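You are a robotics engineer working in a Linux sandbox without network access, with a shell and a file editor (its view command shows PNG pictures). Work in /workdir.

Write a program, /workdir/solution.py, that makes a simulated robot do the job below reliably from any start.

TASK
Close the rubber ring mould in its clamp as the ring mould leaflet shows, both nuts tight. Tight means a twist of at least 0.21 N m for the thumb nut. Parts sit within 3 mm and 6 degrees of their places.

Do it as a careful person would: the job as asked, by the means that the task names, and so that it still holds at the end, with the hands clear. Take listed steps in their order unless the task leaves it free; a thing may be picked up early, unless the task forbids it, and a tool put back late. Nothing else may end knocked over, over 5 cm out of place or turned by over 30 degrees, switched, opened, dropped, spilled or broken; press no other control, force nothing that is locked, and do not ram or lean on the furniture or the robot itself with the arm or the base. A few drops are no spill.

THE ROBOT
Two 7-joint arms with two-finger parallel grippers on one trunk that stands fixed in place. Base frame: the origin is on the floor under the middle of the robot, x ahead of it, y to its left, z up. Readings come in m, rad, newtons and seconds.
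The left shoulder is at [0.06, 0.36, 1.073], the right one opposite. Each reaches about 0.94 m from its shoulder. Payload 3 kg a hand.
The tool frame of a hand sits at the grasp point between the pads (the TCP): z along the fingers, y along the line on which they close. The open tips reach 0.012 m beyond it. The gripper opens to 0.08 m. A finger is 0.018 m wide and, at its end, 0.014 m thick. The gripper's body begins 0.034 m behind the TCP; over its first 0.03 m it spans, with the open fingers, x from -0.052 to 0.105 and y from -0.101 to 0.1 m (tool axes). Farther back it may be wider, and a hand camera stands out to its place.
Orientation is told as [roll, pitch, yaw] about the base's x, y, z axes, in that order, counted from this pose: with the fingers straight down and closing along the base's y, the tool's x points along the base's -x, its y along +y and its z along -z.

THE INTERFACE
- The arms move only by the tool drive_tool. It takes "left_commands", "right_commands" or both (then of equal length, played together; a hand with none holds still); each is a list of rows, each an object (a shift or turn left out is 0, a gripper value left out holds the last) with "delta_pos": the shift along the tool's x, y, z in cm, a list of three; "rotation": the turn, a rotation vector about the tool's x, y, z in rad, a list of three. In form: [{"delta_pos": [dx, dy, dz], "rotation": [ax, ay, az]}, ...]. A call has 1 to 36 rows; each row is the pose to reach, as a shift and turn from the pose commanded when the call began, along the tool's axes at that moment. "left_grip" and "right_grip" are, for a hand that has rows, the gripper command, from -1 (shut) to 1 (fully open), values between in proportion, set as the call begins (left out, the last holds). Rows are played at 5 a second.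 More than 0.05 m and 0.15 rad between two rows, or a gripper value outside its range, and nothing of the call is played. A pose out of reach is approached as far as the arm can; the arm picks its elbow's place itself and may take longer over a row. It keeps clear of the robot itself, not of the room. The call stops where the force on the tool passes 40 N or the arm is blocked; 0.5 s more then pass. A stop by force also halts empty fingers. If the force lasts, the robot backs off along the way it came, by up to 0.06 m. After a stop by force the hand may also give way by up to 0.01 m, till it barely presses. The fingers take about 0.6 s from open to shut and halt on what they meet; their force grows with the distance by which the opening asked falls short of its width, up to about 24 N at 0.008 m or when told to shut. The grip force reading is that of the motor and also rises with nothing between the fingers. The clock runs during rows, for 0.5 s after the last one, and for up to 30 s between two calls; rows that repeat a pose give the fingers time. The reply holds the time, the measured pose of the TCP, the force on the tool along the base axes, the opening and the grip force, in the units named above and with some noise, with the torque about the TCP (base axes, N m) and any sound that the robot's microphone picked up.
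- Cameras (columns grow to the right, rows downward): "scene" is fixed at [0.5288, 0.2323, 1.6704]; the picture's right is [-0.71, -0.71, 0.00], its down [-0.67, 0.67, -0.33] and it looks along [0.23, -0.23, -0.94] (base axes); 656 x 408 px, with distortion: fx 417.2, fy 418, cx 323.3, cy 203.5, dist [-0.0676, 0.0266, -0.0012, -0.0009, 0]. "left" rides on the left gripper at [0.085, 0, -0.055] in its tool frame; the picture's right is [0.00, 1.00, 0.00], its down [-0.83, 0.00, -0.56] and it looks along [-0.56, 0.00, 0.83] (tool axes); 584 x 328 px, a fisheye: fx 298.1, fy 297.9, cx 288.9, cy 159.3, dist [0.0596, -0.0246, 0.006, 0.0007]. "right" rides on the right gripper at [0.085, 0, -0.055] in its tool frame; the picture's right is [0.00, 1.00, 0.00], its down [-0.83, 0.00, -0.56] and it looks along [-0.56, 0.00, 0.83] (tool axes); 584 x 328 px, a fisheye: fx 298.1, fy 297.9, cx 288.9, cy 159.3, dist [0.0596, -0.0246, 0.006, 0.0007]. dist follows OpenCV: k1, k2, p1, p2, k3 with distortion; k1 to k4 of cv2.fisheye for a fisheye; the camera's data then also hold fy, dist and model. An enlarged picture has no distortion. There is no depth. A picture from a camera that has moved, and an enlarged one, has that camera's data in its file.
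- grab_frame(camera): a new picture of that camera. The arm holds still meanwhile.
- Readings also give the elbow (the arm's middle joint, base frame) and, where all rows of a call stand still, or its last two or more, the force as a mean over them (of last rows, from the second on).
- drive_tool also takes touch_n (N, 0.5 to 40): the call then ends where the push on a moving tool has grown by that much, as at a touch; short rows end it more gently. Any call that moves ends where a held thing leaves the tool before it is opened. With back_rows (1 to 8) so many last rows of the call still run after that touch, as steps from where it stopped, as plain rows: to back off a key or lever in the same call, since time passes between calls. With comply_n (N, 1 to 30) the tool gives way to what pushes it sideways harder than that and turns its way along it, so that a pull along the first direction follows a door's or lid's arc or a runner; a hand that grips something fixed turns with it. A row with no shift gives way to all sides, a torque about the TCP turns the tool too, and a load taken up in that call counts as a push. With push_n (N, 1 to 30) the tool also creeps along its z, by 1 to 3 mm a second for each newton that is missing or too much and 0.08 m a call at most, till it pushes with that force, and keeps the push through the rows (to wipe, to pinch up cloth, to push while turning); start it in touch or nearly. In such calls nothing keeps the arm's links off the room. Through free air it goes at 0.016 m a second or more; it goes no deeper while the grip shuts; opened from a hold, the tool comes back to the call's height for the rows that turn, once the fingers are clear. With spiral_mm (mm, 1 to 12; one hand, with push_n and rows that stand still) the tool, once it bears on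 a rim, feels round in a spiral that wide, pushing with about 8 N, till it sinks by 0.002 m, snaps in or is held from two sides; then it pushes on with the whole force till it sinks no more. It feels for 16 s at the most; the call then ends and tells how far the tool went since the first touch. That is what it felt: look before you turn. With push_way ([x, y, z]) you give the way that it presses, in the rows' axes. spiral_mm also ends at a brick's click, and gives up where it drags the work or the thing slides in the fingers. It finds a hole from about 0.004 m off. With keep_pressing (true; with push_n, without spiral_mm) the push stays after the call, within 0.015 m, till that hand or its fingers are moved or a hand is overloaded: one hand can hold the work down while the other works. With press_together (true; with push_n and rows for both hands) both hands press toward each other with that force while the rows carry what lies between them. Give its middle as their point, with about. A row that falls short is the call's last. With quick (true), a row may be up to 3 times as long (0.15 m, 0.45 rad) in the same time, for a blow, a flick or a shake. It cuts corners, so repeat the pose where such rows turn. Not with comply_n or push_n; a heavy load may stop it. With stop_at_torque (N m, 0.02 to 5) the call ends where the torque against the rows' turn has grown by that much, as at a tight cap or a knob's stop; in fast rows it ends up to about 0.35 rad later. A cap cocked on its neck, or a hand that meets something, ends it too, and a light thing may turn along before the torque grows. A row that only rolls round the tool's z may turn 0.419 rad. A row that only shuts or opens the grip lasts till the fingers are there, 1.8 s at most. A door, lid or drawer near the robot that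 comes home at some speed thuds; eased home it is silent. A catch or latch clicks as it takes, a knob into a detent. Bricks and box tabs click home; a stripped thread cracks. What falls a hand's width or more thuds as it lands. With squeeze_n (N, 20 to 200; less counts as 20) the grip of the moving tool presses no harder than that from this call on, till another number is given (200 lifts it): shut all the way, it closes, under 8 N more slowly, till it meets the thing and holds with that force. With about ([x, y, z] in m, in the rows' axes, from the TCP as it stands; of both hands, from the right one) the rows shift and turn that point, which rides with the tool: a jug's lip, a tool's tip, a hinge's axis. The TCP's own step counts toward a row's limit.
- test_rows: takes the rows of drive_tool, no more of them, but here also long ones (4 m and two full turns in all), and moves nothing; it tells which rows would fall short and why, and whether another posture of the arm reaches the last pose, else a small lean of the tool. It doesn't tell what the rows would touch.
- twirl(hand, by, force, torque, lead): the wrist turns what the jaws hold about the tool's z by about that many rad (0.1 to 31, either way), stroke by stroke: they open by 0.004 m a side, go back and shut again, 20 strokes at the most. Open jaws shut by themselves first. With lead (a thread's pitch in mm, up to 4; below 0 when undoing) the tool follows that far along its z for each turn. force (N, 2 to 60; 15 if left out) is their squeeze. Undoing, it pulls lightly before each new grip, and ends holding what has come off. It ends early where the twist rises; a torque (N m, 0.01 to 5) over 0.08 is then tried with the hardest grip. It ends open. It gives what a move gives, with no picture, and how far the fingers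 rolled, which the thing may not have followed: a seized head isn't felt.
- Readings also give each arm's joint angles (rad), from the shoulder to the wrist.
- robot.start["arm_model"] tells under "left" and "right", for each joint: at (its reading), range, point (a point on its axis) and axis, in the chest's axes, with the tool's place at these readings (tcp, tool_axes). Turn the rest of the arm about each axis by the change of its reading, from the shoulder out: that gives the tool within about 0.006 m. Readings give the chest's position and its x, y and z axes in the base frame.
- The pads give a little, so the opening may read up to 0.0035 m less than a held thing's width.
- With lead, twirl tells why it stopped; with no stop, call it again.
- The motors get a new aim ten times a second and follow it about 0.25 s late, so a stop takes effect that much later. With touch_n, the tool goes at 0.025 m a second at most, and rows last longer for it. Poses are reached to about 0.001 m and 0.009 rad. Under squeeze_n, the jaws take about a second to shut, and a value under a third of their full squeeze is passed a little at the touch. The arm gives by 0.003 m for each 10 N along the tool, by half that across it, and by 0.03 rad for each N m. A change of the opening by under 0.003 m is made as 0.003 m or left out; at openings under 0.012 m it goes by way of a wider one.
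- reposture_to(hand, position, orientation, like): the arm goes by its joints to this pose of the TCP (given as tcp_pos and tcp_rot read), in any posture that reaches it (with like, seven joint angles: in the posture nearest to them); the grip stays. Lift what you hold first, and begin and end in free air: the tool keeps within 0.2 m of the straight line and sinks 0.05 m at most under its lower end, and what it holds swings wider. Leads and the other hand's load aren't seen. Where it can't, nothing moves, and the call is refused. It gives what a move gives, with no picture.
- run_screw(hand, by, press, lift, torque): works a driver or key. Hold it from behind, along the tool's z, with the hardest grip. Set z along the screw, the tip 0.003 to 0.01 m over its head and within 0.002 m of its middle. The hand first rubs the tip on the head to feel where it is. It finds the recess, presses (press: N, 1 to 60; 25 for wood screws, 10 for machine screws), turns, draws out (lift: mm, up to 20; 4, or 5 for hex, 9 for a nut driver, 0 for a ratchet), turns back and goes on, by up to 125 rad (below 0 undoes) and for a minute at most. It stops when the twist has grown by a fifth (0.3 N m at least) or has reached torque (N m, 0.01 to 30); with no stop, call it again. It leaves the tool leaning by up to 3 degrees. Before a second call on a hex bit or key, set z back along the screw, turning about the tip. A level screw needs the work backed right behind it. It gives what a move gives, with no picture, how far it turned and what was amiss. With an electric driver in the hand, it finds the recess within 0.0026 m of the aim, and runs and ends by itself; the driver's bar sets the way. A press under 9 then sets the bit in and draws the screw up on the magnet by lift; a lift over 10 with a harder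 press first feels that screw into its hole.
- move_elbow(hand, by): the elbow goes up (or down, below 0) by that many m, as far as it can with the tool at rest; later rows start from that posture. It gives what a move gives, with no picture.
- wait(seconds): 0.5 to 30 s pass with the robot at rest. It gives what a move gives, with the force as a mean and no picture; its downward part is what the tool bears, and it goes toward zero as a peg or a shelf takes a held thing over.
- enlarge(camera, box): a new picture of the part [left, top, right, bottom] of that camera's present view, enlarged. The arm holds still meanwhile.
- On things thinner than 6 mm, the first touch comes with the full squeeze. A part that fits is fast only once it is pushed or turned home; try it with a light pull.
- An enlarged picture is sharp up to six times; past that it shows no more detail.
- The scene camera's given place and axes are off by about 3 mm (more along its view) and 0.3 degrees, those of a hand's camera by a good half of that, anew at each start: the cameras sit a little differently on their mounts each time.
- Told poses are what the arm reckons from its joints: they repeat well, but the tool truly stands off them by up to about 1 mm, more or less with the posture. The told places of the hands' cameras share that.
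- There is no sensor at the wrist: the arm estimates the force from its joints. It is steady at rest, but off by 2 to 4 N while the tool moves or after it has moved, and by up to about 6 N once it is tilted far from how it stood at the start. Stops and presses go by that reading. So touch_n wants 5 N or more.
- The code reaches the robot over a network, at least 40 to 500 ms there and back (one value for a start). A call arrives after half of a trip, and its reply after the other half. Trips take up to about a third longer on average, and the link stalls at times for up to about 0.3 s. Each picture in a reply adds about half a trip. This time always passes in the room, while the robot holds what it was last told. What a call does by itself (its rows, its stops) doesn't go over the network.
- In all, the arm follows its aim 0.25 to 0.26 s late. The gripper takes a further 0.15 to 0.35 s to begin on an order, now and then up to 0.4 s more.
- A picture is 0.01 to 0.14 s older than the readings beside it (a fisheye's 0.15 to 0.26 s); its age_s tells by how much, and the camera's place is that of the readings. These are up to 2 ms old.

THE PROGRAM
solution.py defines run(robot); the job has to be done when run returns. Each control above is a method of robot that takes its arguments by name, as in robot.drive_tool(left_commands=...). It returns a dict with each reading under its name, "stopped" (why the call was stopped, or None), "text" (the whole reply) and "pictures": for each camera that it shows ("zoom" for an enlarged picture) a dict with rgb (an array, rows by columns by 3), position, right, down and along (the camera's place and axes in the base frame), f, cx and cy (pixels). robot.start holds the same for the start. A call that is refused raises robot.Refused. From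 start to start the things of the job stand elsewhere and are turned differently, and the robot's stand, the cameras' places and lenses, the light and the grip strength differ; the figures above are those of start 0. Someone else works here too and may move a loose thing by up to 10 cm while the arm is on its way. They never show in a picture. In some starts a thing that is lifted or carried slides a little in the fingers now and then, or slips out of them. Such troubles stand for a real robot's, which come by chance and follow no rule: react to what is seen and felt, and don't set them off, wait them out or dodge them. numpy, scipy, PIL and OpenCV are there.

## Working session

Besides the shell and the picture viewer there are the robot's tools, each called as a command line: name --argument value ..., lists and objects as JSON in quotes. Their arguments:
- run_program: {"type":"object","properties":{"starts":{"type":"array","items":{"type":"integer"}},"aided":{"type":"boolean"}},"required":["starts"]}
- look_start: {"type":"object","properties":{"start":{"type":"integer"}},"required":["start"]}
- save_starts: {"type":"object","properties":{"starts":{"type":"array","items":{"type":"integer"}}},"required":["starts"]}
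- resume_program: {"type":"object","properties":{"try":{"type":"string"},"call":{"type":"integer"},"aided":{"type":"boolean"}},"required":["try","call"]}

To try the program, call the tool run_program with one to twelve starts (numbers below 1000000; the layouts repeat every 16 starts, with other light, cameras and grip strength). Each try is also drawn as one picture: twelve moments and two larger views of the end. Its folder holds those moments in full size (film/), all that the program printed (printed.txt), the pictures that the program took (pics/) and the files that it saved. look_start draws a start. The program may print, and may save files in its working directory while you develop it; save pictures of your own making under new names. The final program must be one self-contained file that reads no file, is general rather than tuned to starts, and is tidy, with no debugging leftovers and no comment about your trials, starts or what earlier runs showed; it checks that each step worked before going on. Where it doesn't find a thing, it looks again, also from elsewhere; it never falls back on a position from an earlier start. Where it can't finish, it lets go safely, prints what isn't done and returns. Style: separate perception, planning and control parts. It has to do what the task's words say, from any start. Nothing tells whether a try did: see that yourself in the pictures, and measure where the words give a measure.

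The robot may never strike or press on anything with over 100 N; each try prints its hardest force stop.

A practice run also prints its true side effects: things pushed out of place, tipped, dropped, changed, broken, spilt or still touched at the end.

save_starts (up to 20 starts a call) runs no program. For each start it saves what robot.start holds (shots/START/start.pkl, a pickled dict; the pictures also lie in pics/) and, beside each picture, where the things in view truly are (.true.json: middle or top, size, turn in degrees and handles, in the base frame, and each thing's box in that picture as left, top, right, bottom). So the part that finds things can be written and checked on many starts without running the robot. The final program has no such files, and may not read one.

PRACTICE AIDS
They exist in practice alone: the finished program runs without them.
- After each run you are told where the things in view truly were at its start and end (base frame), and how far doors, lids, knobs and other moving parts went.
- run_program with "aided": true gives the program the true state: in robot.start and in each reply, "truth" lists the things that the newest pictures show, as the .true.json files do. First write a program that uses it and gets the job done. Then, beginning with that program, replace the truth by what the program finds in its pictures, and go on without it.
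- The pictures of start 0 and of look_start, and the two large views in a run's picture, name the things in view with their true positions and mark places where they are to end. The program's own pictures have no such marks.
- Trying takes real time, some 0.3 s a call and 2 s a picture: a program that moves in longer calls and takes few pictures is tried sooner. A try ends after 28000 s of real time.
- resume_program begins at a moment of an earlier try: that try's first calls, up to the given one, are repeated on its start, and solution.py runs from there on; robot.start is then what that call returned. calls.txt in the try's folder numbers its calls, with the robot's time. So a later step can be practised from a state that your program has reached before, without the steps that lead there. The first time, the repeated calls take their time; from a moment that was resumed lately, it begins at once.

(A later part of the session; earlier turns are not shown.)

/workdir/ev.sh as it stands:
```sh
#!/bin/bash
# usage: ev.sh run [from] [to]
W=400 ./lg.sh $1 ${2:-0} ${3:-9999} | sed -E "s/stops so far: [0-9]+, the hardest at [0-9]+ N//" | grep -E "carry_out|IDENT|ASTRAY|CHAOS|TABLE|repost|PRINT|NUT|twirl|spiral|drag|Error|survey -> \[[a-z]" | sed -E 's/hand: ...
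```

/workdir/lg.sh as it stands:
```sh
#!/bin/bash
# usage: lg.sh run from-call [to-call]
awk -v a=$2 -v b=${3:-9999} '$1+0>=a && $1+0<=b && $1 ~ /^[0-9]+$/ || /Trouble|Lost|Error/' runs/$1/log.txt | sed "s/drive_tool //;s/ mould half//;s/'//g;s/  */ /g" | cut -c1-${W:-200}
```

```bash
cd /workdir && cat src/50_hand.py; sed -n 195,247p src/30_fit.py; grep -n "def gap_under" -A8 src/20_shapes.py; grep -n "^[A-Z_, ]* = .*MM" src/20_shapes.py | cut -c1-200 | head -20
```

```text
# ======================================================================================
# Control
# ======================================================================================

class Lost(Trouble):
    """Something is not where it was thought to be."""


class Outdated(Trouble):
    """A plan no longer suits what is seen."""


class FellShort(Trouble):
    """An arm could not take a pose."""


def camera_pose(picture):
    axes = Rotation.from_matrix(np.array([picture["right"], picture["down"], picture["along"]]).T).as_matrix()
    return make_pose(picture["position"], axes)


def grip_command(opening):
    return 2 * opening / FULL_OPENING - 1


class Hand:
    """One arm with its gripper and its camera."""

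    ROWS_PER_CALL, REST_ROWS = 34, 2
    TOUCH, LIGHT_SQUEEZE, HARD_SQUEEZE = 7.0, 15.0, 60.0

    def __init__(self, robot, side):
        self.robot, self.side, self.reading = robot, side, robot.start
        self.reach = Reach(robot.start["arm_model"][side], np.array(robot.start["chest position"]))
        self.lens = robot.start["pictures"][side]
        self.camera_on_tool = inverse(self.pose) @ camera_pose(self.lens)
        self.viewpoints = Viewpoints(self.reach, self.camera_on_tool)
        self.mount_error = np.eye(4)
        self.load, self.load_pose = None, None

    def read(self, name):
        return np.array(self.reading[f"{self.side}_{name}"])

    @property
    def pose(self):
        return make_pose(self.read("tcp_pos"), Rotation.from_euler("xyz", self.read("tcp_rot")).as_matrix() @ FINGERS_DOWN)

    @property
    def opening(self):
        return float(self.read("gripper_width"))

    @property
    def roll(self):
        return self.reach.roll_of_joint(self.read("joint angles")[6])

    @property
    def blockers(self):
        """The hand's solids and its load's, with their poses in the tool's frame."""
        return [(hand_solids(self.opening), np.eye(4))] + ([(self.load.solids, self.load_pose)] if self.load else [])

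    @property
    def skin(self):
        load = [transform(self.load_pose, solid.skin(8 * MM)) for solid in self.load.solids] if self.load else []
        return np.concatenate([hand_skin(round(self.opening, 3))] + load)

    def holds(self, shape):
        return -4.5 * MM < self.opening - shape.width < 2.5 * MM

    def path_to(self, goal, step):
        return self.reach.path(self.pose, self.roll, goal, step)

    def play(self, poses, grip=None, **options):
        """One call through the poses, which count from the measured pose; returns why it was stopped, or None."""
        steps = [inverse(self.pose) @ pose for pose in poses]
        rows = [{"delta_pos": (100 * step[:3, 3]).tolist(), "rotation": rotation_vector(step).tolist()} for step in steps]
        if grip is not None:
            options[f"{self.side}_grip"] = grip
        self.reading = self.robot.drive_tool(**{f"{self.side}_commands": rows}, **options)
        if self.load and not self.holds(self.load):
            self.load = None
            raise Lost("the part slipped out of the fingers")
        return self.reading["stopped"]

    def follow(self, poses, grip=None):
        """Go through the poses in free air and come to rest on the last."""
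        for first in range(0, len(poses), self.ROWS_PER_CALL):
            stretch = poses[first:first + self.ROWS_PER_CALL]
            for _ in range(3):
                if self.play(stretch + [stretch[-1]] * self.REST_ROWS, grip):
                    raise Lost(f"the {self.side} hand met something on its way")
                if self.is_at(stretch[-1], 3 * MM):
                    break
                stretch = self.path_to(stretch[-1], 0.03)[:self.ROWS_PER_CALL]
            if not self.is_at(stretch[-1], 5 * MM):
                raise FellShort(f"the {self.side} arm fell short of a pose")

    def is_at(self, pose, tolerance):
        return is_near(self.pose, pose, tolerance, 11 * tolerance)

    def straighten(self, goal, posture):
        """Go by the joints to an upright pose if the arm is not there yet or its elbow has wandered round."""
        if abs(self.read("joint angles")[2]) > 0.25 or not self.is_at(goal, 0.02):
            with suppress(self.robot.Refused):
                self.reading = self.robot.reposture_to(hand=self.side, position=goal[:3, 3].tolist(), orientation=[0.0, 0.0, 0.0], like=list(posture))

    def travel(self, goal, terrain, opening=None):
        skin = self.skin if opening is None else np.concatenate([self.skin, hand_skin(opening)])
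        poses = route(self.reach, terrain, self.pose, self.roll, goal, skin, 0.03 if self.load else 0.042)
        self.follow(poses, None if opening is None else grip_command(opening))

    def rise(self, height):
        """Go straight up by the height, or as far as the arm can."""
        with suppress(FellShort):
            self.follow(self.path_to(raised(self.pose, height), 0.015))

    def feel_down(self, start, depth, force=TOUCH, step=3 * MM, way=-UP):
        """Go to a pose nearby, and down from it by the depth until the force is felt; returns whether it was."""
        for _ in range(3):
            if not self.is_at(start, 1.2 * MM):
                self.follow(self.path_to(start, 0.015))
        count = int(np.clip(np.ceil(depth / step), 1, self.ROWS_PER_CALL))
        return bool(self.play([shifted(start, way * depth * (row + 1) / count) for row in range(count)], touch_n=force))

    def press(self, force, wiggle=False, shift=(0, 0, 0), **options):
        """Press straight down where the tool stands, if asked shifting it and working it a little to and fro."""
        steps = np.diag([1 * MM, 1 * MM, 0, 0, 0, 0.025])[[5, 0, 1]] if wiggle else []
        middle = shifted(self.pose, shift)
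        poses = [nudged(middle, sign * step) for step in steps for sign in (1, 1, -1, -1)]
        self.play(poses + [middle] * 5, push_n=force, push_way=(-UP @ self.pose[:3, :3]).tolist(), **options)

    def open_to(self, opening):
        """Open the fingers; a round load is first left to steady itself between them."""
        load, self.load = self.load, None
        if load and load.is_round:
            self.play([self.pose] * 12, grip_command(load.width + 2.2 * MM))
        self.play([self.pose], grip_command(opening))

    def grip(self, shape, load_pose):
        self.play([self.pose], -1.0)
        if not self.holds(shape):
            raise Lost(f"the fingers did not close on the {shape.name}")
        self.load, self.load_pose = shape.squeezed_to(self.opening), load_pose

    def twirl(self, angle, torque):
        """Turn a nut clockwise by the angle; returns whether the twist rose to the torque first."""
        squeeze = self.HARD_SQUEEZE if torque > 0.1 else self.LIGHT_SQUEEZE
        while angle > 0.15:
            self.reading = self.robot.twirl(hand=self.side, by=min(angle, 31.0), force=squeeze, torque=torque, lead=THREAD_PITCH / MM)
            reason = self.reading["stopped"]
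            if reason and "twist" in reason:
                return True
            if reason or self.reading["fingers rolled"] < 0.1:
                raise Trouble(f"a nut could not be turned ({reason})")
            angle -= self.reading["fingers rolled"]
        return False

    def look(self, points=None):
        """An undistorted picture that takes in the points, or as much as the lens does."""
        size = np.array(self.lens["rgb"].shape[1::-1])
        middle, half = size / 2, size[1] / 2
        if points is not None:
            local = transform(inverse(self.pose @ self.camera_on_tool), points)
            off_axis = np.arctan2(np.linalg.norm(local[:, :2], axis=1), local[:, 2])
            pixels = (self.lens["cx"], self.lens["cy"]) + self.lens["f"] * off_axis[:, None] * unit(local[:, :2])
            low, high = np.clip(pixels.min(0), 0, size), np.clip(pixels.max(0), 0, size)
            middle, half = (low + high) / 2, np.clip((high - low).max() / 2 + 14, size[0] / 12, half)
        corner = np.rint(np.clip(middle - half, 0, size - 2 * int(half))).astype(int)
        box = [*corner.tolist(), *(corner + 2 * int(half)).tolist()]
        picture = self.robot.enlarge(camera=self.side, box=box)["pictures"]["zoom"]
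        return View(picture, camera_pose(picture) @ self.mount_error, [(solids, self.pose @ pose) for solids, pose in self.blockers])

    def refit_load(self, view, others):
        """Measure how the load sits in the fingers, unless it is hidden; returns False if it is not there."""
        bare = copy.copy(view)
        bare.blockers = view.blockers[:1]
        if share_shown(bare, self.load, self.pose @ self.load_pose, others) < 0.12:
            return True
        pose, support = fit_held(bare, self.load, self.pose @ self.load_pose, self.pose[:3, :3], others)
        if support > FAIR_SUPPORT:
            self.load_pose = inverse(self.pose) @ pose
        return support > FAIR_SUPPORT


    step = np.zeros(slopes.shape[1])
    share = min(1.0, 60 / max(clarity.sum(), 1)) / 0.5 ** 2
    for width in (2 * scale, scale, scale):
        weights = share * clarity / (1 + ((misfits - slopes @ step) / width) ** 2) ** 2
        normal = (slopes * weights[:, None]).T @ slopes + prior_weights
        step = np.linalg.solve(normal, slopes.T @ (weights * misfits) + prior_weights @ prior_misfits)
    return step


def fit_pose(views, shape, pose, leeway, others=(), anchor=None, reach=2 * MM, axes=np.eye(3)):
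    """Draw the shape's edges onto those in the views; leeway says how far the pose may leave the anchor.

    Leeway is three shifts and three turns along the given axes.
    Returns the pose and its support: the share of the visible edges that the pictures bear out.
    """
    anchor = pose if anchor is None else anchor
    frame = np.kron(np.eye(2), axes)
    prior = frame @ np.diag(np.asarray(leeway) ** -2.0) @ frame.T
    support = 0.0
    for stage in (1, 1, 0.6, 0.6, 0.3, 0.3, 0.2):
        shown = [(view, visible_edges(view, shape, pose, others)) for view in views]
        equations = [edge_equations(view, edges, pose, stage * reach) for view, edges in shown if len(edges) > 8]
        if not equations:
            return pose, 0.0
        misfits, clarity, slopes = (np.concatenate([part[k] for part in equations]) for k in range(3))
        scale = max(1.2, 0.35 * max(part[4] for part in equations))
        step = solve_robustly(slopes, misfits, clarity, scale, prior, pose_difference(anchor, pose))
        support = float((np.minimum(2 * clarity, 1) * (np.abs(misfits - slopes @ step) < 1.3)).mean())
        pose = nudged(pose, step)
    return pose, support


def fit_mount(views, shape, pose, others):
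    """The small shift and turn of the camera on its mount that makes all views of a part on the table agree.

    Returns it with the part's pose and the support that the views then give.
    """
    views, told, table = [copy.copy(view) for view in views], [view.camera for view in views], pose[2, 3]
    pose = fit_pose(views, shape, pose, ON_TABLE, others, reach=6 * MM)[0]
    mount = np.zeros(6)
    leeway = np.array([0.02, 0.02, 0.5 * MM, 1e-3, 1e-3, 0.3] + [1.5 * MM] * 3 + [0.003] * 3)
    for reach in (3.5, 3.5, 2, 2, 1, 1, 0.7, 0.7):
        equations = [edge_equations(view, visible_edges(view, shape, pose, others), pose, reach * MM) for view in views]
        misfits, clarity, by_part, by_camera = (np.concatenate([part[k] for part in equations]) for k in range(4))
        slopes = np.hstack([by_part, by_camera])
        prior = np.concatenate([UP * (table - pose[2, 3]), swing_between(pose[:3, 2], UP), -mount])
        step = solve_robustly(slopes, misfits, clarity, 0.5 * equations[0][4], np.diag((0.25 * leeway) ** -2.0), prior)
        pose, mount = nudged(pose, step[:6]), mount + step[6:]
        for view, camera in zip(views, told):
            view.camera = camera @ nudged(np.eye(4), mount)
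    return nudged(np.eye(4), mount), pose, np.median([fit_pose([view], shape, pose, ANY_HEIGHT, others)[1] for view in views])


39:    def gap_under(self, pose, seat):
40-        """How high the highest point of the underside is above the seat."""
41-        return transform(pose, self.footprint)[:, 2].max() - seat[2, 3]
42-
43-    def padded(self, margin):
44-        return [solid.grown(margin) for solid in self.solids]
45-
46-    def squeezed_to(self, opening):
47-        """The shape as it is between the fingers: a rubber block gets narrower."""
58:BASE_TOP, RIB_TOP, STUD_TOP = 12 * MM, 17 * MM, 72 * MM
59:HALF_HEIGHT, BORE_DEPTH, PLATE_HEIGHT, STEM_LENGTH = 16 * MM, 8 * MM, 8 * MM, 20 * MM
60:STUDS = [(56 * MM, 0.0), (-56 * MM, 0.0)]
61:STOUT_BORE, SLIM_BORE, SPRUE = (16 * MM, 0.0), (-17 * MM, 0.0), (0.0, -17 * MM)
63:THREAD_PITCH, THREAD_START = 1.25 * MM, PLATE_TOP + 7.3 * MM
129:YELLOW = half_shape("yellow mould half", "gold", 0.3 * MM, RING_GROOVES, [])
131:STOUT, SLIM = core_shape("stout core", 9.75 * MM), core_shape("slim core", 7.45 * MM)
133:FINGER_TIP = 12 * MM
134:FULL_OPENING = 80 * MM
135:HAND_BODY = [Box((-22 * MM, -101 * MM, -112 * MM), (22 * MM, 101 * MM, -34 * MM)),
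138:HAND_CAMERA = Box((74 * MM, -14 * MM, -84 * MM), (109 * MM, 14 * MM, -48 * MM))
```

```bash
cd /workdir && W=190 ./ev.sh 041_start98 215 340 | grep -v repost; grep "passed its limit" runs/041_start98/log.txt | cut -c1-200
```

```text
219 474 NUT ok=True play=7.71 []
223 486 NUT ok=True play=7.44 []
226 556 twirl r {by: 31.0, force: 15.0, torque: 0.08} p=[594.5 -18.7 813.8] | : 16.057 strokes: 6
227 625 twirl r {by: (17.82), force: 15.0, torque: 0.08} p=[594. -19.3 811.6] | : 12.584 strokes: 7
228 658 twirl r {by: (5.24), force: 15.0, torque: 0.08} p=[594. -19.2 810. ] | : 5.236 strokes: 3
231 666 NUT ok=True play=0.53 []
234 676 NUT ok=True play=8.05 []
237 743 twirl l {by: 31.0, force: 15.0, torque: 0.08} p=[565.5 88.7 817.5] | : 15.533 strokes: 6
238 813 twirl l {by: (21.43), force: 15.0, torque: 0.08} p=[565.6 87.8 817.9] | : 15.533 strokes: 6
239 845 twirl l {by: (5.89), force: 15.0, torque: 0.08} p=[565.1 88.7 818.4] | : 5.899 strokes: 3
242 854 NUT ok=True play=0.73 []
245 874 twirl l {by: (4.65), force: 15.0, torque: 0.08} p=[564.6 88.7 807.9] | : 1.065 strokes: 3 stopped: ROSE
250 888 NUT ok=True play=0.77 []
253 923 twirl r {by: (7.39), force: 60.0, torque: 0.2} p=[593.1 -18.9 808.3] | : 4.363 strokes: 4 stopped: ROSE
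256 930 NUT ok=True play=-0.18 []
259 950 twirl r {by: 3.52, force: 60.0, torque: 0.45} p=[564.6 89. 807.2] | : 0.576 strokes: 2 stopped: ROSE
262 959 NUT ok=True play=0.05 []
265 981 twirl r {by: (3.76), force: 60.0, torque: 0.45} p=[593.1 -18.5 808. ] | : 1.466 strokes: 2 stopped: ROSE
268 988 NUT ok=True play=-0.06 []
271 1005 twirl r {by: 3.52, force: 60.0, torque: 0.45} p=[564.2 89.2 807.6] | : 0.017 strokes: 2 stopped: ROSE
274 1012 NUT ok=True play=0.12 []
277 1040 twirl r {by: (4.14), force: 60.0, torque: 0.45} p=[591.2 -19.4 808.8] | : 4.136 strokes: 3
280 1046 NUT ok=True play=-0.03 []
283 1063 twirl r {by: 3.52, force: 60.0, torque: 0.32} p=[590.3 -19.3 807.9] | : 0.017 strokes: 2 stopped: ROSE
287 1074 NUT ok=True play=0.73 []
287 1074 PRINT Set back: a nut has jammed above the plate.
303 1116 NUT ok=True play=0.33 []
305 1121 NUT ok=True play=-0.05 []
308 1139 twirl r {by: (0.74), force: 15.0, torque: 0.08} p=[563.5 88.7 807.8] | : 0.017 strokes: 2 stopped: ROSE
311 1146 NUT ok=True play=0.15 []
314 1163 twirl r {by: (4.3), force: 60.0, torque: 0.2} p=[589.1 -19.8 808.1] | : 0.0 strokes: 2 stopped: ROSE
317 1169 NUT ok=True play=-0.11 []
320 1187 twirl r {by: 3.52, force: 60.0, torque: 0.45} p=[563.1 88.4 807.5] | : 0.035 strokes: 2 stopped: ROSE
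323 1195 NUT ok=True play=0.18 []
326 1240 twirl r {by: (4.41), force: 60.0, torque: 0.45} p=[588. -20.9 809.5] | : 3.892 strokes: 5 stopped: ROSE
329 1245 NUT ok=True play=-0.10 []
332 1263 twirl r {by: 3.52, force: 60.0, torque: 0.45} p=[562.2 87.6 807.7] | : 0.192 strokes: 2 stopped: ROSE
335 1270 NUT ok=True play=0.01 []
338 1302 twirl r {by: (3.57), force: 60.0, torque: 0.45} p=[585.3 -22.7 808.2] | : 3.142 strokes: 4 stopped: ROSE
166   380   drive_tool r n=1 {'right_grip': -1.0} p=[429.2  39.9 754.4] F=[-0.8 -1.4  1.4] Mz=-0.03 w=51.9/26 j3=0.44 j7=-0.38 ez=1.28 | stopped in row 1 (right hand): the force on the tool passed its
```

```bash
cd /workdir && grep -H "passed its limit" runs/*/log.txt | sed -E 's/runs\///;s/\/log.txt//;s/drive_tool //;s/p=.*w=/w=/;s/j3=.*limit//;s/\(the readings.*//' | cut -c1-150; ls runs | wc -l; sed -n 1,60p src/35_find.py | head -0; grep -n "def level_or_cocked" -A16 src/35_find.py; grep -n "def is_upright" -A3 src/*.py; grep -n "SUPPORT.*=" src/*.py | head -2
```

```text
022_start40: 74   139   l n=3 {'touch_n': 7.0} w=47.4  at 40 N 
022_start44:209   344   r n=5 {'push_n': 12.0} w=51.6  at 40 N 
025_start52:320  1163   l n=5 {'push_n': 14.0, 'spiral_mm': 3} w=14.7  at 40 N 
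025_start52:331  1191   l n=3 {} w=14.7  at 40 N 
025_start54:217   593   r n=5 {'push_n': 12.0} w=51.9  at 40 N 
025_start55:172   367   l n=5 {'push_n': 12.0} w=35.7  at 276 N 
025_start58:280  1161   l n=5 {'push_n': 14.0, 'spiral_mm': 3} w=15.0  at 40 N 
025_start58:433  1545   l n=5 {'push_n': 12.0} w=15.0  at 40 N 
025_start58:435  1556   l n=5 {'push_n': 14.0, 'spiral_mm': 3} w=15.0  at 40 N 
025_start58:442  1574   l n=5 {'push_n': 14.0, 'spiral_mm': 3} w=15.0  at 40 N 
025_start59:129   261   r n=17 {'push_n': 24.0} w=48.1  at 54 N 
031_start66:131   275   r n=17 {'push_n': 22.0} w=49.9  at 40 N 
031_start72: 13    46   l n=16 {'touch_n': 7.0} w=20.1  at 40 N 
031_start75:142   299   r n=17 {'push_n': 22.0} w=50.0  at 40 N 
031_start78:113   248   r n=17 {'push_n': 22.0} w=49.8  at 40 N 
036_start85:113   236   l n=5 {'push_n': 12.0} w=18.6/30  at 40 N 
039_start91:810  2240   l n=5 {'push_n': 14.0, 'spiral_mm': 3} w=14.8/42  at 40 N 
039_start91:956  2561   l n=5 {'push_n': 22.0} w=14.6/43  at 40 N 
039_start91:1804  4425   r n=5 {'push_n': 14.0, 'spiral_mm': 3} w=14.6/42  at 40 N 
039_start91:2520  6339   l n=27 {'touch_n': 7.0} w=14.6/42  at 40 N 
039_start91:2750  6842   r n=5 {'push_n': 14.0, 'spiral_mm': 3} w=14.6/42  at 40 N 
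039_start91:3145  7763   r n=5 {'push_n': 14.0, 'spiral_mm': 3} w=14.6/42  at 40 N 
039_start91:3173  7820   r n=27 {'touch_n': 7.0} w=14.6/42  at 40 N 
039_start91:3244  7974   r n=5 {'push_n': 14.0, 'spiral_mm': 3} w=14.6/42  at 40 N 
039_start91:3274  8033   r n=5 {'push_n': 14.0, 'spiral_mm': 3} w=14.6/42  at 40 N 
039_start91:3380  8258   l n=5 {'push_n': 12.0} w=14.6/42  at 40 N 
039_start91:3544  8626   l n=27 {'touch_n': 7.0} w=14.6/42  at 40 N 
039_start91:3745  9057   l n=10 {'touch_n': 7.0} w=14.8/42  at 40 N 
039_start91:3900  9421   r n=5 {'push_n': 14.0, 'spiral_mm': 3} w=14.8/42  at 40 N 
039_start91:3918  9446   r n=5 {'push_n': 12.0} w=14.8/42  at 40 N 
039_start91:4050  9732   l n=5 {'push_n': 14.0, 'spiral_mm': 3} w=14.5/42  at 40 N 
039_start91:4171 10001   l n=5 {'push_n': 12.0} w=14.5/42  at 40 N 
039_start91:4467 10656   r n=5 {'push_n': 14.0, 'spiral_mm': 3} w=14.6/42  at 40 N 
039_start91:4507 10738   r n=5 {'push_n': 14.0, 'spiral_mm': 3} w=14.6/42  at 40 N 
039_start91:4909 11672   l n=10 {'touch_n': 7.0} w=14.6/42  at 40 N 
039_start92:473  1077   r n=36 {} w=0.5/0  at 40 N 
039_start92:603  1385   r n=1 {'right_grip': 0.5} w=52.3/0  at 230 N 
041_start95:155   315   r n=1 {'right_grip': -1.0} w=47.6/42  at 44 N 
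041_start98:166   380   r n=1 {'right_grip': -1.0} w=51.9/26  at 40 N 
115
28:def level_or_cocked(view, shape, fit, others):
29-    """The fit, unless it is poor and the part is plainly seen to lie cocked there, with one side up on something."""
30-    if fit[1] > FULL_SUPPORT:
31-        return fit
32-    cocked = fit_resting([view], shape, fit[0], COCKED, others)
33-    return likeliest([fit, cocked]) if cocked[1] > FULL_SUPPORT else fit
34-
35-
36-def hull_slice(views, masks, z):
37-    """The cells at height z that the views, bar one in five, show inside their masks; NaN where none looks."""
38-    layers = np.sort([view.from_above(mask, z) for view, mask in zip(views, masks)], 0)
39-    return np.take_along_axis(layers, np.isfinite(layers).sum(0, keepdims=True) // 5, 0)[0]
40-
41-
42-def table_height(views):
43-    """Roughly the height at which the views agree best on where the table's top shows."""
44-    def discord(z):
src/10_geometry.py:63:def is_upright(pose):
src/10_geometry.py-64-    return pose[2, 2] > 0.5
src/10_geometry.py-65-
src/10_geometry.py-66-
src/35_find.py:9:FAIR_SUPPORT, CLEAR_SUPPORT, PLAIN_SUPPORT, FULL_SUPPORT = 0.42, 0.52, 0.6, 0.78
```

```bash
cd /workdir && diff /tmp/src_036/50_hand.py src/50_hand.py; W=200 ./lg.sh 041_start95 150 157;  W=200 ./lg.sh 041_start98 161 168; W=200 ./lg.sh 025_start55 168 173; grep -c "grip': -1.0}" runs/0[34]*/log.txt | awk -F: '{s+=$2} END{print s}'
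```

```text
116c116
<     def feel_down(self, start, depth, force=TOUCH, step=3 * MM):
---
>     def feel_down(self, start, depth, force=TOUCH, step=3 * MM, way=-UP):
122c122
<         return bool(self.play([raised(start, -depth * (row + 1) / count) for row in range(count)], touch_n=force))
---
>         return bool(self.play([shifted(start, way * depth * (row + 1) / count) for row in range(count)], touch_n=force))
124,125c124,125
<     def press(self, force, wiggle=False, **options):
<         """Press straight down where the tool stands, if asked working it a little to and fro."""
---
>     def press(self, force, wiggle=False, shift=(0, 0, 0), **options):
>         """Press straight down where the tool stands, if asked shifting it and working it a little to and fro."""
127,128c127,129
<         poses = [nudged(self.pose, sign * step) for step in steps for sign in (1, 1, -1, -1)]
<         self.play(poses + [self.pose] * 5, push_n=force, push_way=(-UP @ self.pose[:3, :3]).tolist(), **options)
---
>         middle = shifted(self.pose, shift)
>         poses = [nudged(middle, sign * step) for step in steps for sign in (1, 1, -1, -1)]
>         self.play(poses + [middle] * 5, push_n=force, push_way=(-UP @ self.pose[:3, :3]).tolist(), **options)
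150 306 l n=21 {left_grip: 1.0} p=[ 380.1 500.9 1072.1] F=[1. 0.4 0.3] Mz=0.05 w=79.8/0 j3=0.03 j7=-0.43 ez=1.38 | 
151 310 r n=17 {right_grip: 0.45} p=[ 693.9 -214.3 799.8] F=[-1.5 -0.8 -0.9] Mz=0.10 w=58.0/0 j3=0.11 j7=1.35 ez=1.26 | 
152 310 fit pink v1 sup=1.00 d=[ 1.1 -0.7 0.1] r=[ 0. 0. -0.5] 
152 310 fit pink v1 sup=0.60 d=[ 1.1 -0.7 0.1] r=[ 0. 0. -0.5] 
153 312 r n=4 {} p=[ 693.7 -215.1 773.9] F=[-2. -1.4 -0.5] Mz=0.14 w=58.0/0 j3=0.10 j7=1.35 ez=1.25 | 
154 314 r n=7 {touch_n: 7.0} p=[ 694.9 -215.7 754.8] F=[-1.4 -1.8 -0.1] Mz=0.10 w=58.0/0 j3=0.08 j7=1.36 ez=1.24 | 
155 315 r n=1 {right_grip: -1.0} p=[ 694.4 -215.6 755.1] F=[-2.5 -2.3 0. ] Mz=0.01 w=47.6/42 j3=0.09 j7=1.36 ez=1.24 | stopped in row 1 (right hand): the force on the tool passed its limit at 44 N (th
155 315 line_up 
156 316 r n=4 {} p=[ 694.7 -215. 770.1] F=[-1. -1.2 -2.3] Mz=0.01 w=47.6/41 j3=0.09 j7=1.36 ez=1.25 | 
157 322 r n=27 {} p=[647.8 -30.2 863.1] F=[-1.7 -3.1 -1.7] Mz=-0.06 w=47.6/42 j3=0.62 j7=-0.69 ez=1.26 | 
161 369 l n=17 {left_grip: 1.0} p=[ 380.1 499.4 1073.7] F=[-1.4 -0.4 -0.9] Mz=-0.15 w=79.8/0 j3=-0.15 j7=-0.32 ez=1.38 | 
162 373 r n=19 {right_grip: 0.5} p=[430.2 39.5 798.6] F=[-1.8 0.7 -0.2] Mz=-0.06 w=60.0/0 j3=0.52 j7=-0.43 ez=1.30 | 
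163 373 fit pressure plate v1 sup=1.00 d=[ 0.3 0.6 -0.3] r=[-0. -0. 0.3] 
164 376 r n=7 {} p=[429.6 40.4 765. ] F=[-0.1 0.6 0.9] Mz=0.08 w=60.0/0 j3=0.45 j7=-0.39 ez=1.28 | 
165 378 r n=4 {touch_n: 7.0} p=[429.1 40. 754. ] F=[-0.6 -0.7 2.2] Mz=0.03 w=60.0/0 j3=0.43 j7=-0.38 ez=1.28 | 
166 380 r n=1 {right_grip: -1.0} p=[429.2 39.9 754.4] F=[-0.8 -1.4 1.4] Mz=-0.03 w=51.9/26 j3=0.44 j7=-0.38 ez=1.28 | stopped in row 1 (right hand): the force on the tool passed its limit at 40 N (the
166 380 line_up 
167 381 r n=4 {} p=[429.7 39.8 769.4] F=[-0.2 0. -0.9] Mz=0.01 w=51.9/26 j3=0.46 j7=-0.39 ez=1.29 | 
168 384 r n=9 {} p=[474. 5.5 878.1] F=[-0.8 1.5 -0.6] Mz=-0.12 w=51.9/26 j3=0.68 j7=-0.83 ez=1.34 | 
168 362 l n=8 {} p=[672.9 21.9 841.3] F=[-0.3 1.1 -1.3] Mz=0.09 w=51.7 j3=0.51 j7=-2.10 ez=1.23 | 
169 362 fit pressure plate v1 sup=0.94 d=[-0.3 -0.2 -0.3] r=[-0. 0.1 -0. ] 
169 362 fit clamp v1 sup=1.00 d=[-0.3 0.3 -0.3] r=[-0. 0. -0.1] 
169 362 MEAS slid=[-0.3 -0.2 -0.3] off=[-0.8 -0.9 42.9] r=[ 0.1 -0.1 -0.3]
169 362 push_home 
170 363 l n=3 {} p=[674.2 22.9 829.7] F=[-1. 0.3 -2. ] Mz=0.08 w=51.7 j3=0.50 j7=-2.09 ez=1.23 | 
171 366 l n=12 {touch_n: 7.0} p=[674.3 22.9 798.8] F=[ 1.2 0.2 -0.8] Mz=0.11 w=51.7 j3=0.48 j7=-2.08 ez=1.21 | stopped in row 12 (left hand): TOUCH
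172 367 l n=5 {push_n: 12.0} p=[688.2 28.9 809. ] F=[-0.2 0.1 -0.3] Mz=-0.02 w=35.7 j3=0.47 j7=-2.09 ez=1.21 | stopped in row 2 (left hand): the force on the tool passed its limit at 276 N (the readin
172 367 PRINT Set back: the part slipped out of the fingers.
173 368 l n=1 {left_grip: 0.09} p=[687.5 28.2 808.7] F=[ 0.1 1.2 -0.8] Mz=0.04 w=43.5 j3=0.47 j7=-2.09 ez=1.21 | 
527
```

```bash
cd /workdir && cp -r src /tmp/src_041 && sed -n 1,35p src/35_find.py && cat ed.py dl.py resume.py
```

```text
ON_TABLE = (0.01, 0.01, 0.3 * MM, 0.0003, 0.0003, 0.3)
ANY_HEIGHT = (0.01, 0.01, 0.01, 0.002, 0.002, 0.3)
IN_STACK = (1 * MM, 1 * MM, 0.1 * MM, 0.0003, 0.0003, 0.02)
ON_STUD = (0.1 * MM, 0.1 * MM, 3 * MM, 0.0003, 0.0003, 0.3)
IN_SEAT = (0.3 * MM, 0.3 * MM, 2 * MM, 0.0003, 0.0003, 0.02)
COCKED = (3 * MM, 3 * MM, 3 * MM, 0.1, 0.1, 0.1)
ASTRAY = (0.01, 0.01, 0.01, 0.3, 0.3, 0.3)
IN_FINGERS = (1 * MM, 0.3 * MM, 2 * MM, 0.002, 0.03, 0.003)
FAIR_SUPPORT, CLEAR_SUPPORT, PLAIN_SUPPORT, FULL_SUPPORT = 0.42, 0.52, 0.6, 0.78


def levelled(pose):
    return flat_pose(*pose[:3, 3], yaw_of(pose))


def fit_resting(views, shape, pose, leeway, others, reach=4 * MM):
    """A fit of a part that is not held; a round one has no turn about its axis to be found."""
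    spins = shape.is_round and abs(pose[2, 2]) > 0.5
    return fit_pose(views, shape, pose, leeway[:5] + (1e-3,) if spins else leeway, others, reach=reach)


def likeliest(fits):
    """The best of some fits; the first is the one expected, and gives way only to a clearly better one."""
    expected, *others = fits
    return max([(expected, expected[1] + 0.08)] + [(fit, fit[1]) for fit in others], key=lambda entry: entry[1])[0]


def level_or_cocked(view, shape, fit, others):
    """The fit, unless it is poor and the part is plainly seen to lie cocked there, with one side up on something."""
    if fit[1] > FULL_SUPPORT:
        return fit
    cocked = fit_resting([view], shape, fit[0], COCKED, others)
    return likeliest([fit, cocked]) if cocked[1] > FULL_SUPPORT else fit


def sub(f,a,b):
    f='/workdir/'+f;s=open(f).read();assert s.count(a)==1,(f,a,s.count(a));open(f,'w').write(s.replace(a,b))
def between(f,a,b,new):
    f='/workdir/'+f;s=open(f).read();i=s.index(a);j=s.index(b,i) if b else len(s);open(f,'w').write(s[:i]+new+s[j:])
import pickle,sys,glob,json,time
for f in sorted(glob.glob('/workdir/src/[0-4]*.py')): exec(compile(open(f).read(),f,'exec'))
from mont import mont
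np.set_printoptions(precision=2,suppress=True,linewidth=170)
def cam(p):
    A=np.array([p['right'],p['down'],p['along']]).T; U,_,V=np.linalg.svd(A); return make_pose(p['position'],U@V)
def draw(v,sh,pose,oth=(),im=None,col=(255,0,0)):
    im=v.rgb.copy() if im is None else im;e=visible_edges(v,sh,pose,oth)
    for p in v.project(transform(pose,e[:,:3])): cv2.circle(im,(int(p[0]*8),int(p[1]*8)),7,col,-1,cv2.LINE_AA,3)
    return im
NAMES={'yellow mould half':YELLOW,'pink mould half':PINK,'pressure plate':PLATE,'mould clamp':CLAMP,'slim brass core':SLIM,'stout brass core':STOUT,'brass sprue bush':BUSH,'thumb nut':NUT}
def truth(s):
    T={}
    for c in('scene','left','right'):
        for t in json.load(open(f'/workdir/shots/{s%16}/pics/000_{c}.true.json'))['things']: T[(t['name'],tuple(t['centre']))]=t
    return [(NAMES[t['name']],flat_pose(*t['centre'][:2],.74,np.radians(t['yaw']))) for t in T.values() if t['name'] in NAMES]

def survey_log(s):
    return pickle.load(open(glob.glob(f'/workdir/runs/00[89]_start{16+s}/log.pkl')[0],'rb'))[0]
def views_of(log): return [View(e['pic'],cam(e['pic']),[(hand_solids(e['width']),e['tool'])]) for e in log]
CAM_ON_TOOL=make_pose((0.085,0,-0.055),Rotation.from_matrix(np.array([[0,1,0],[-.829,0,-.559],[-.559,0,.829]]).T).as_matrix())
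def run_views(run,width=0.08):
    out=[]
    for f in sorted(glob.glob(f'/workdir/runs/{run}/pics/*_zoom.png')):
        j=json.load(open(f[:-3]+'json'));j['rgb']=cv2.imread(f)[...,::-1]
        c=cam(j);out.append(View(j,c,[(hand_solids(width),c@inverse(CAM_ON_TOOL))]))
    return out
def call_views(run,width=0.08):
    calls=[int(l.split()[0]) for l in open(f'/workdir/runs/{run}/calls.txt') if 'enlarge' in l]
    F=sorted(glob.glob(f'/workdir/runs/{run}/pics/*_zoom.png'),key=lambda f:int(f.split('/')[-1].split('_')[0]))
    calls=calls[-len(F):]
    def get(n,mount=np.eye(4),width=width):
        f=F[calls.index(n)];j=json.load(open(f[:-3]+'json'));j['rgb']=cv2.imread(f)[...,::-1]
        c=cam(j);return View(j,c@mount,[(hand_solids(width),c@inverse(CAM_ON_TOOL))])
    return calls,get
import zlib
def load(run,n=None):
    S=pickle.loads(zlib.decompress(open(f'/workdir/runs/{run}/states.z','rb').read()))
    n=max(k for k in S if n is None or k<=n);st=S[n]
    if isinstance(st,bytes): st=pickle.loads(zlib.decompress(st))
    sc=Scene();T=[sc.clamp]+sc.parts
    for t,p in zip(T,st['poses']): t.pose=p
    sc.mounted=[T[i] for i in st['mounted']];sc.table=st['table'];sc.clutter=st['clutter'].astype(np.float32)
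    sc.bare=np.unpackbits(st['bare']).reshape(Grid.SHAPE)>0
    s=st['start']
    P=Planner(sc,{side:Reach(s['arm_model'][side],np.array(s['chest position'])) for side in('right','left')})
    sides={};side=None
    for l in open(f'/workdir/runs/{run}/log.txt'):
        w=l.split()
        if len(w)>3 and w[2] in('drive_tool','reposture_to','twirl'): sides[int(w[0])+1]=sides[int(w[0])+2]={'l':'left','r':'right'}[w[3]],float(l.split(' w=')[1].split('/')[0])/1e3
    try: calls,g=call_views(run)
    except Exception: calls,g=[],None
    def views(a,b=None): return [g(c,st['mounts'][sides[c][0]],sides[c][1]) for c in calls if a<=c<=(b or a)]
    return sc,P,views
import sys,pickle,zlib,base64,glob
run,n=sys.argv[1],int(sys.argv[2])
S=pickle.loads(zlib.decompress(open(f'/workdir/runs/{run}/states.z','rb').read()));print(sorted(S))
if isinstance(S[n],bytes): S[n]=pickle.loads(zlib.decompress(S[n]))
src=''.join(open(f).read() for f in sorted(glob.glob('/workdir/src/*.py')))+open('/workdir/dev_hook.py').read()
src+="\nRESUME=%r\n"%base64.b64encode(zlib.compress(pickle.dumps((n,S[n])))).decode()
for f in sys.argv[3:]: src+=open(f).read()
open('/workdir/solution.py','w').write(src)
```

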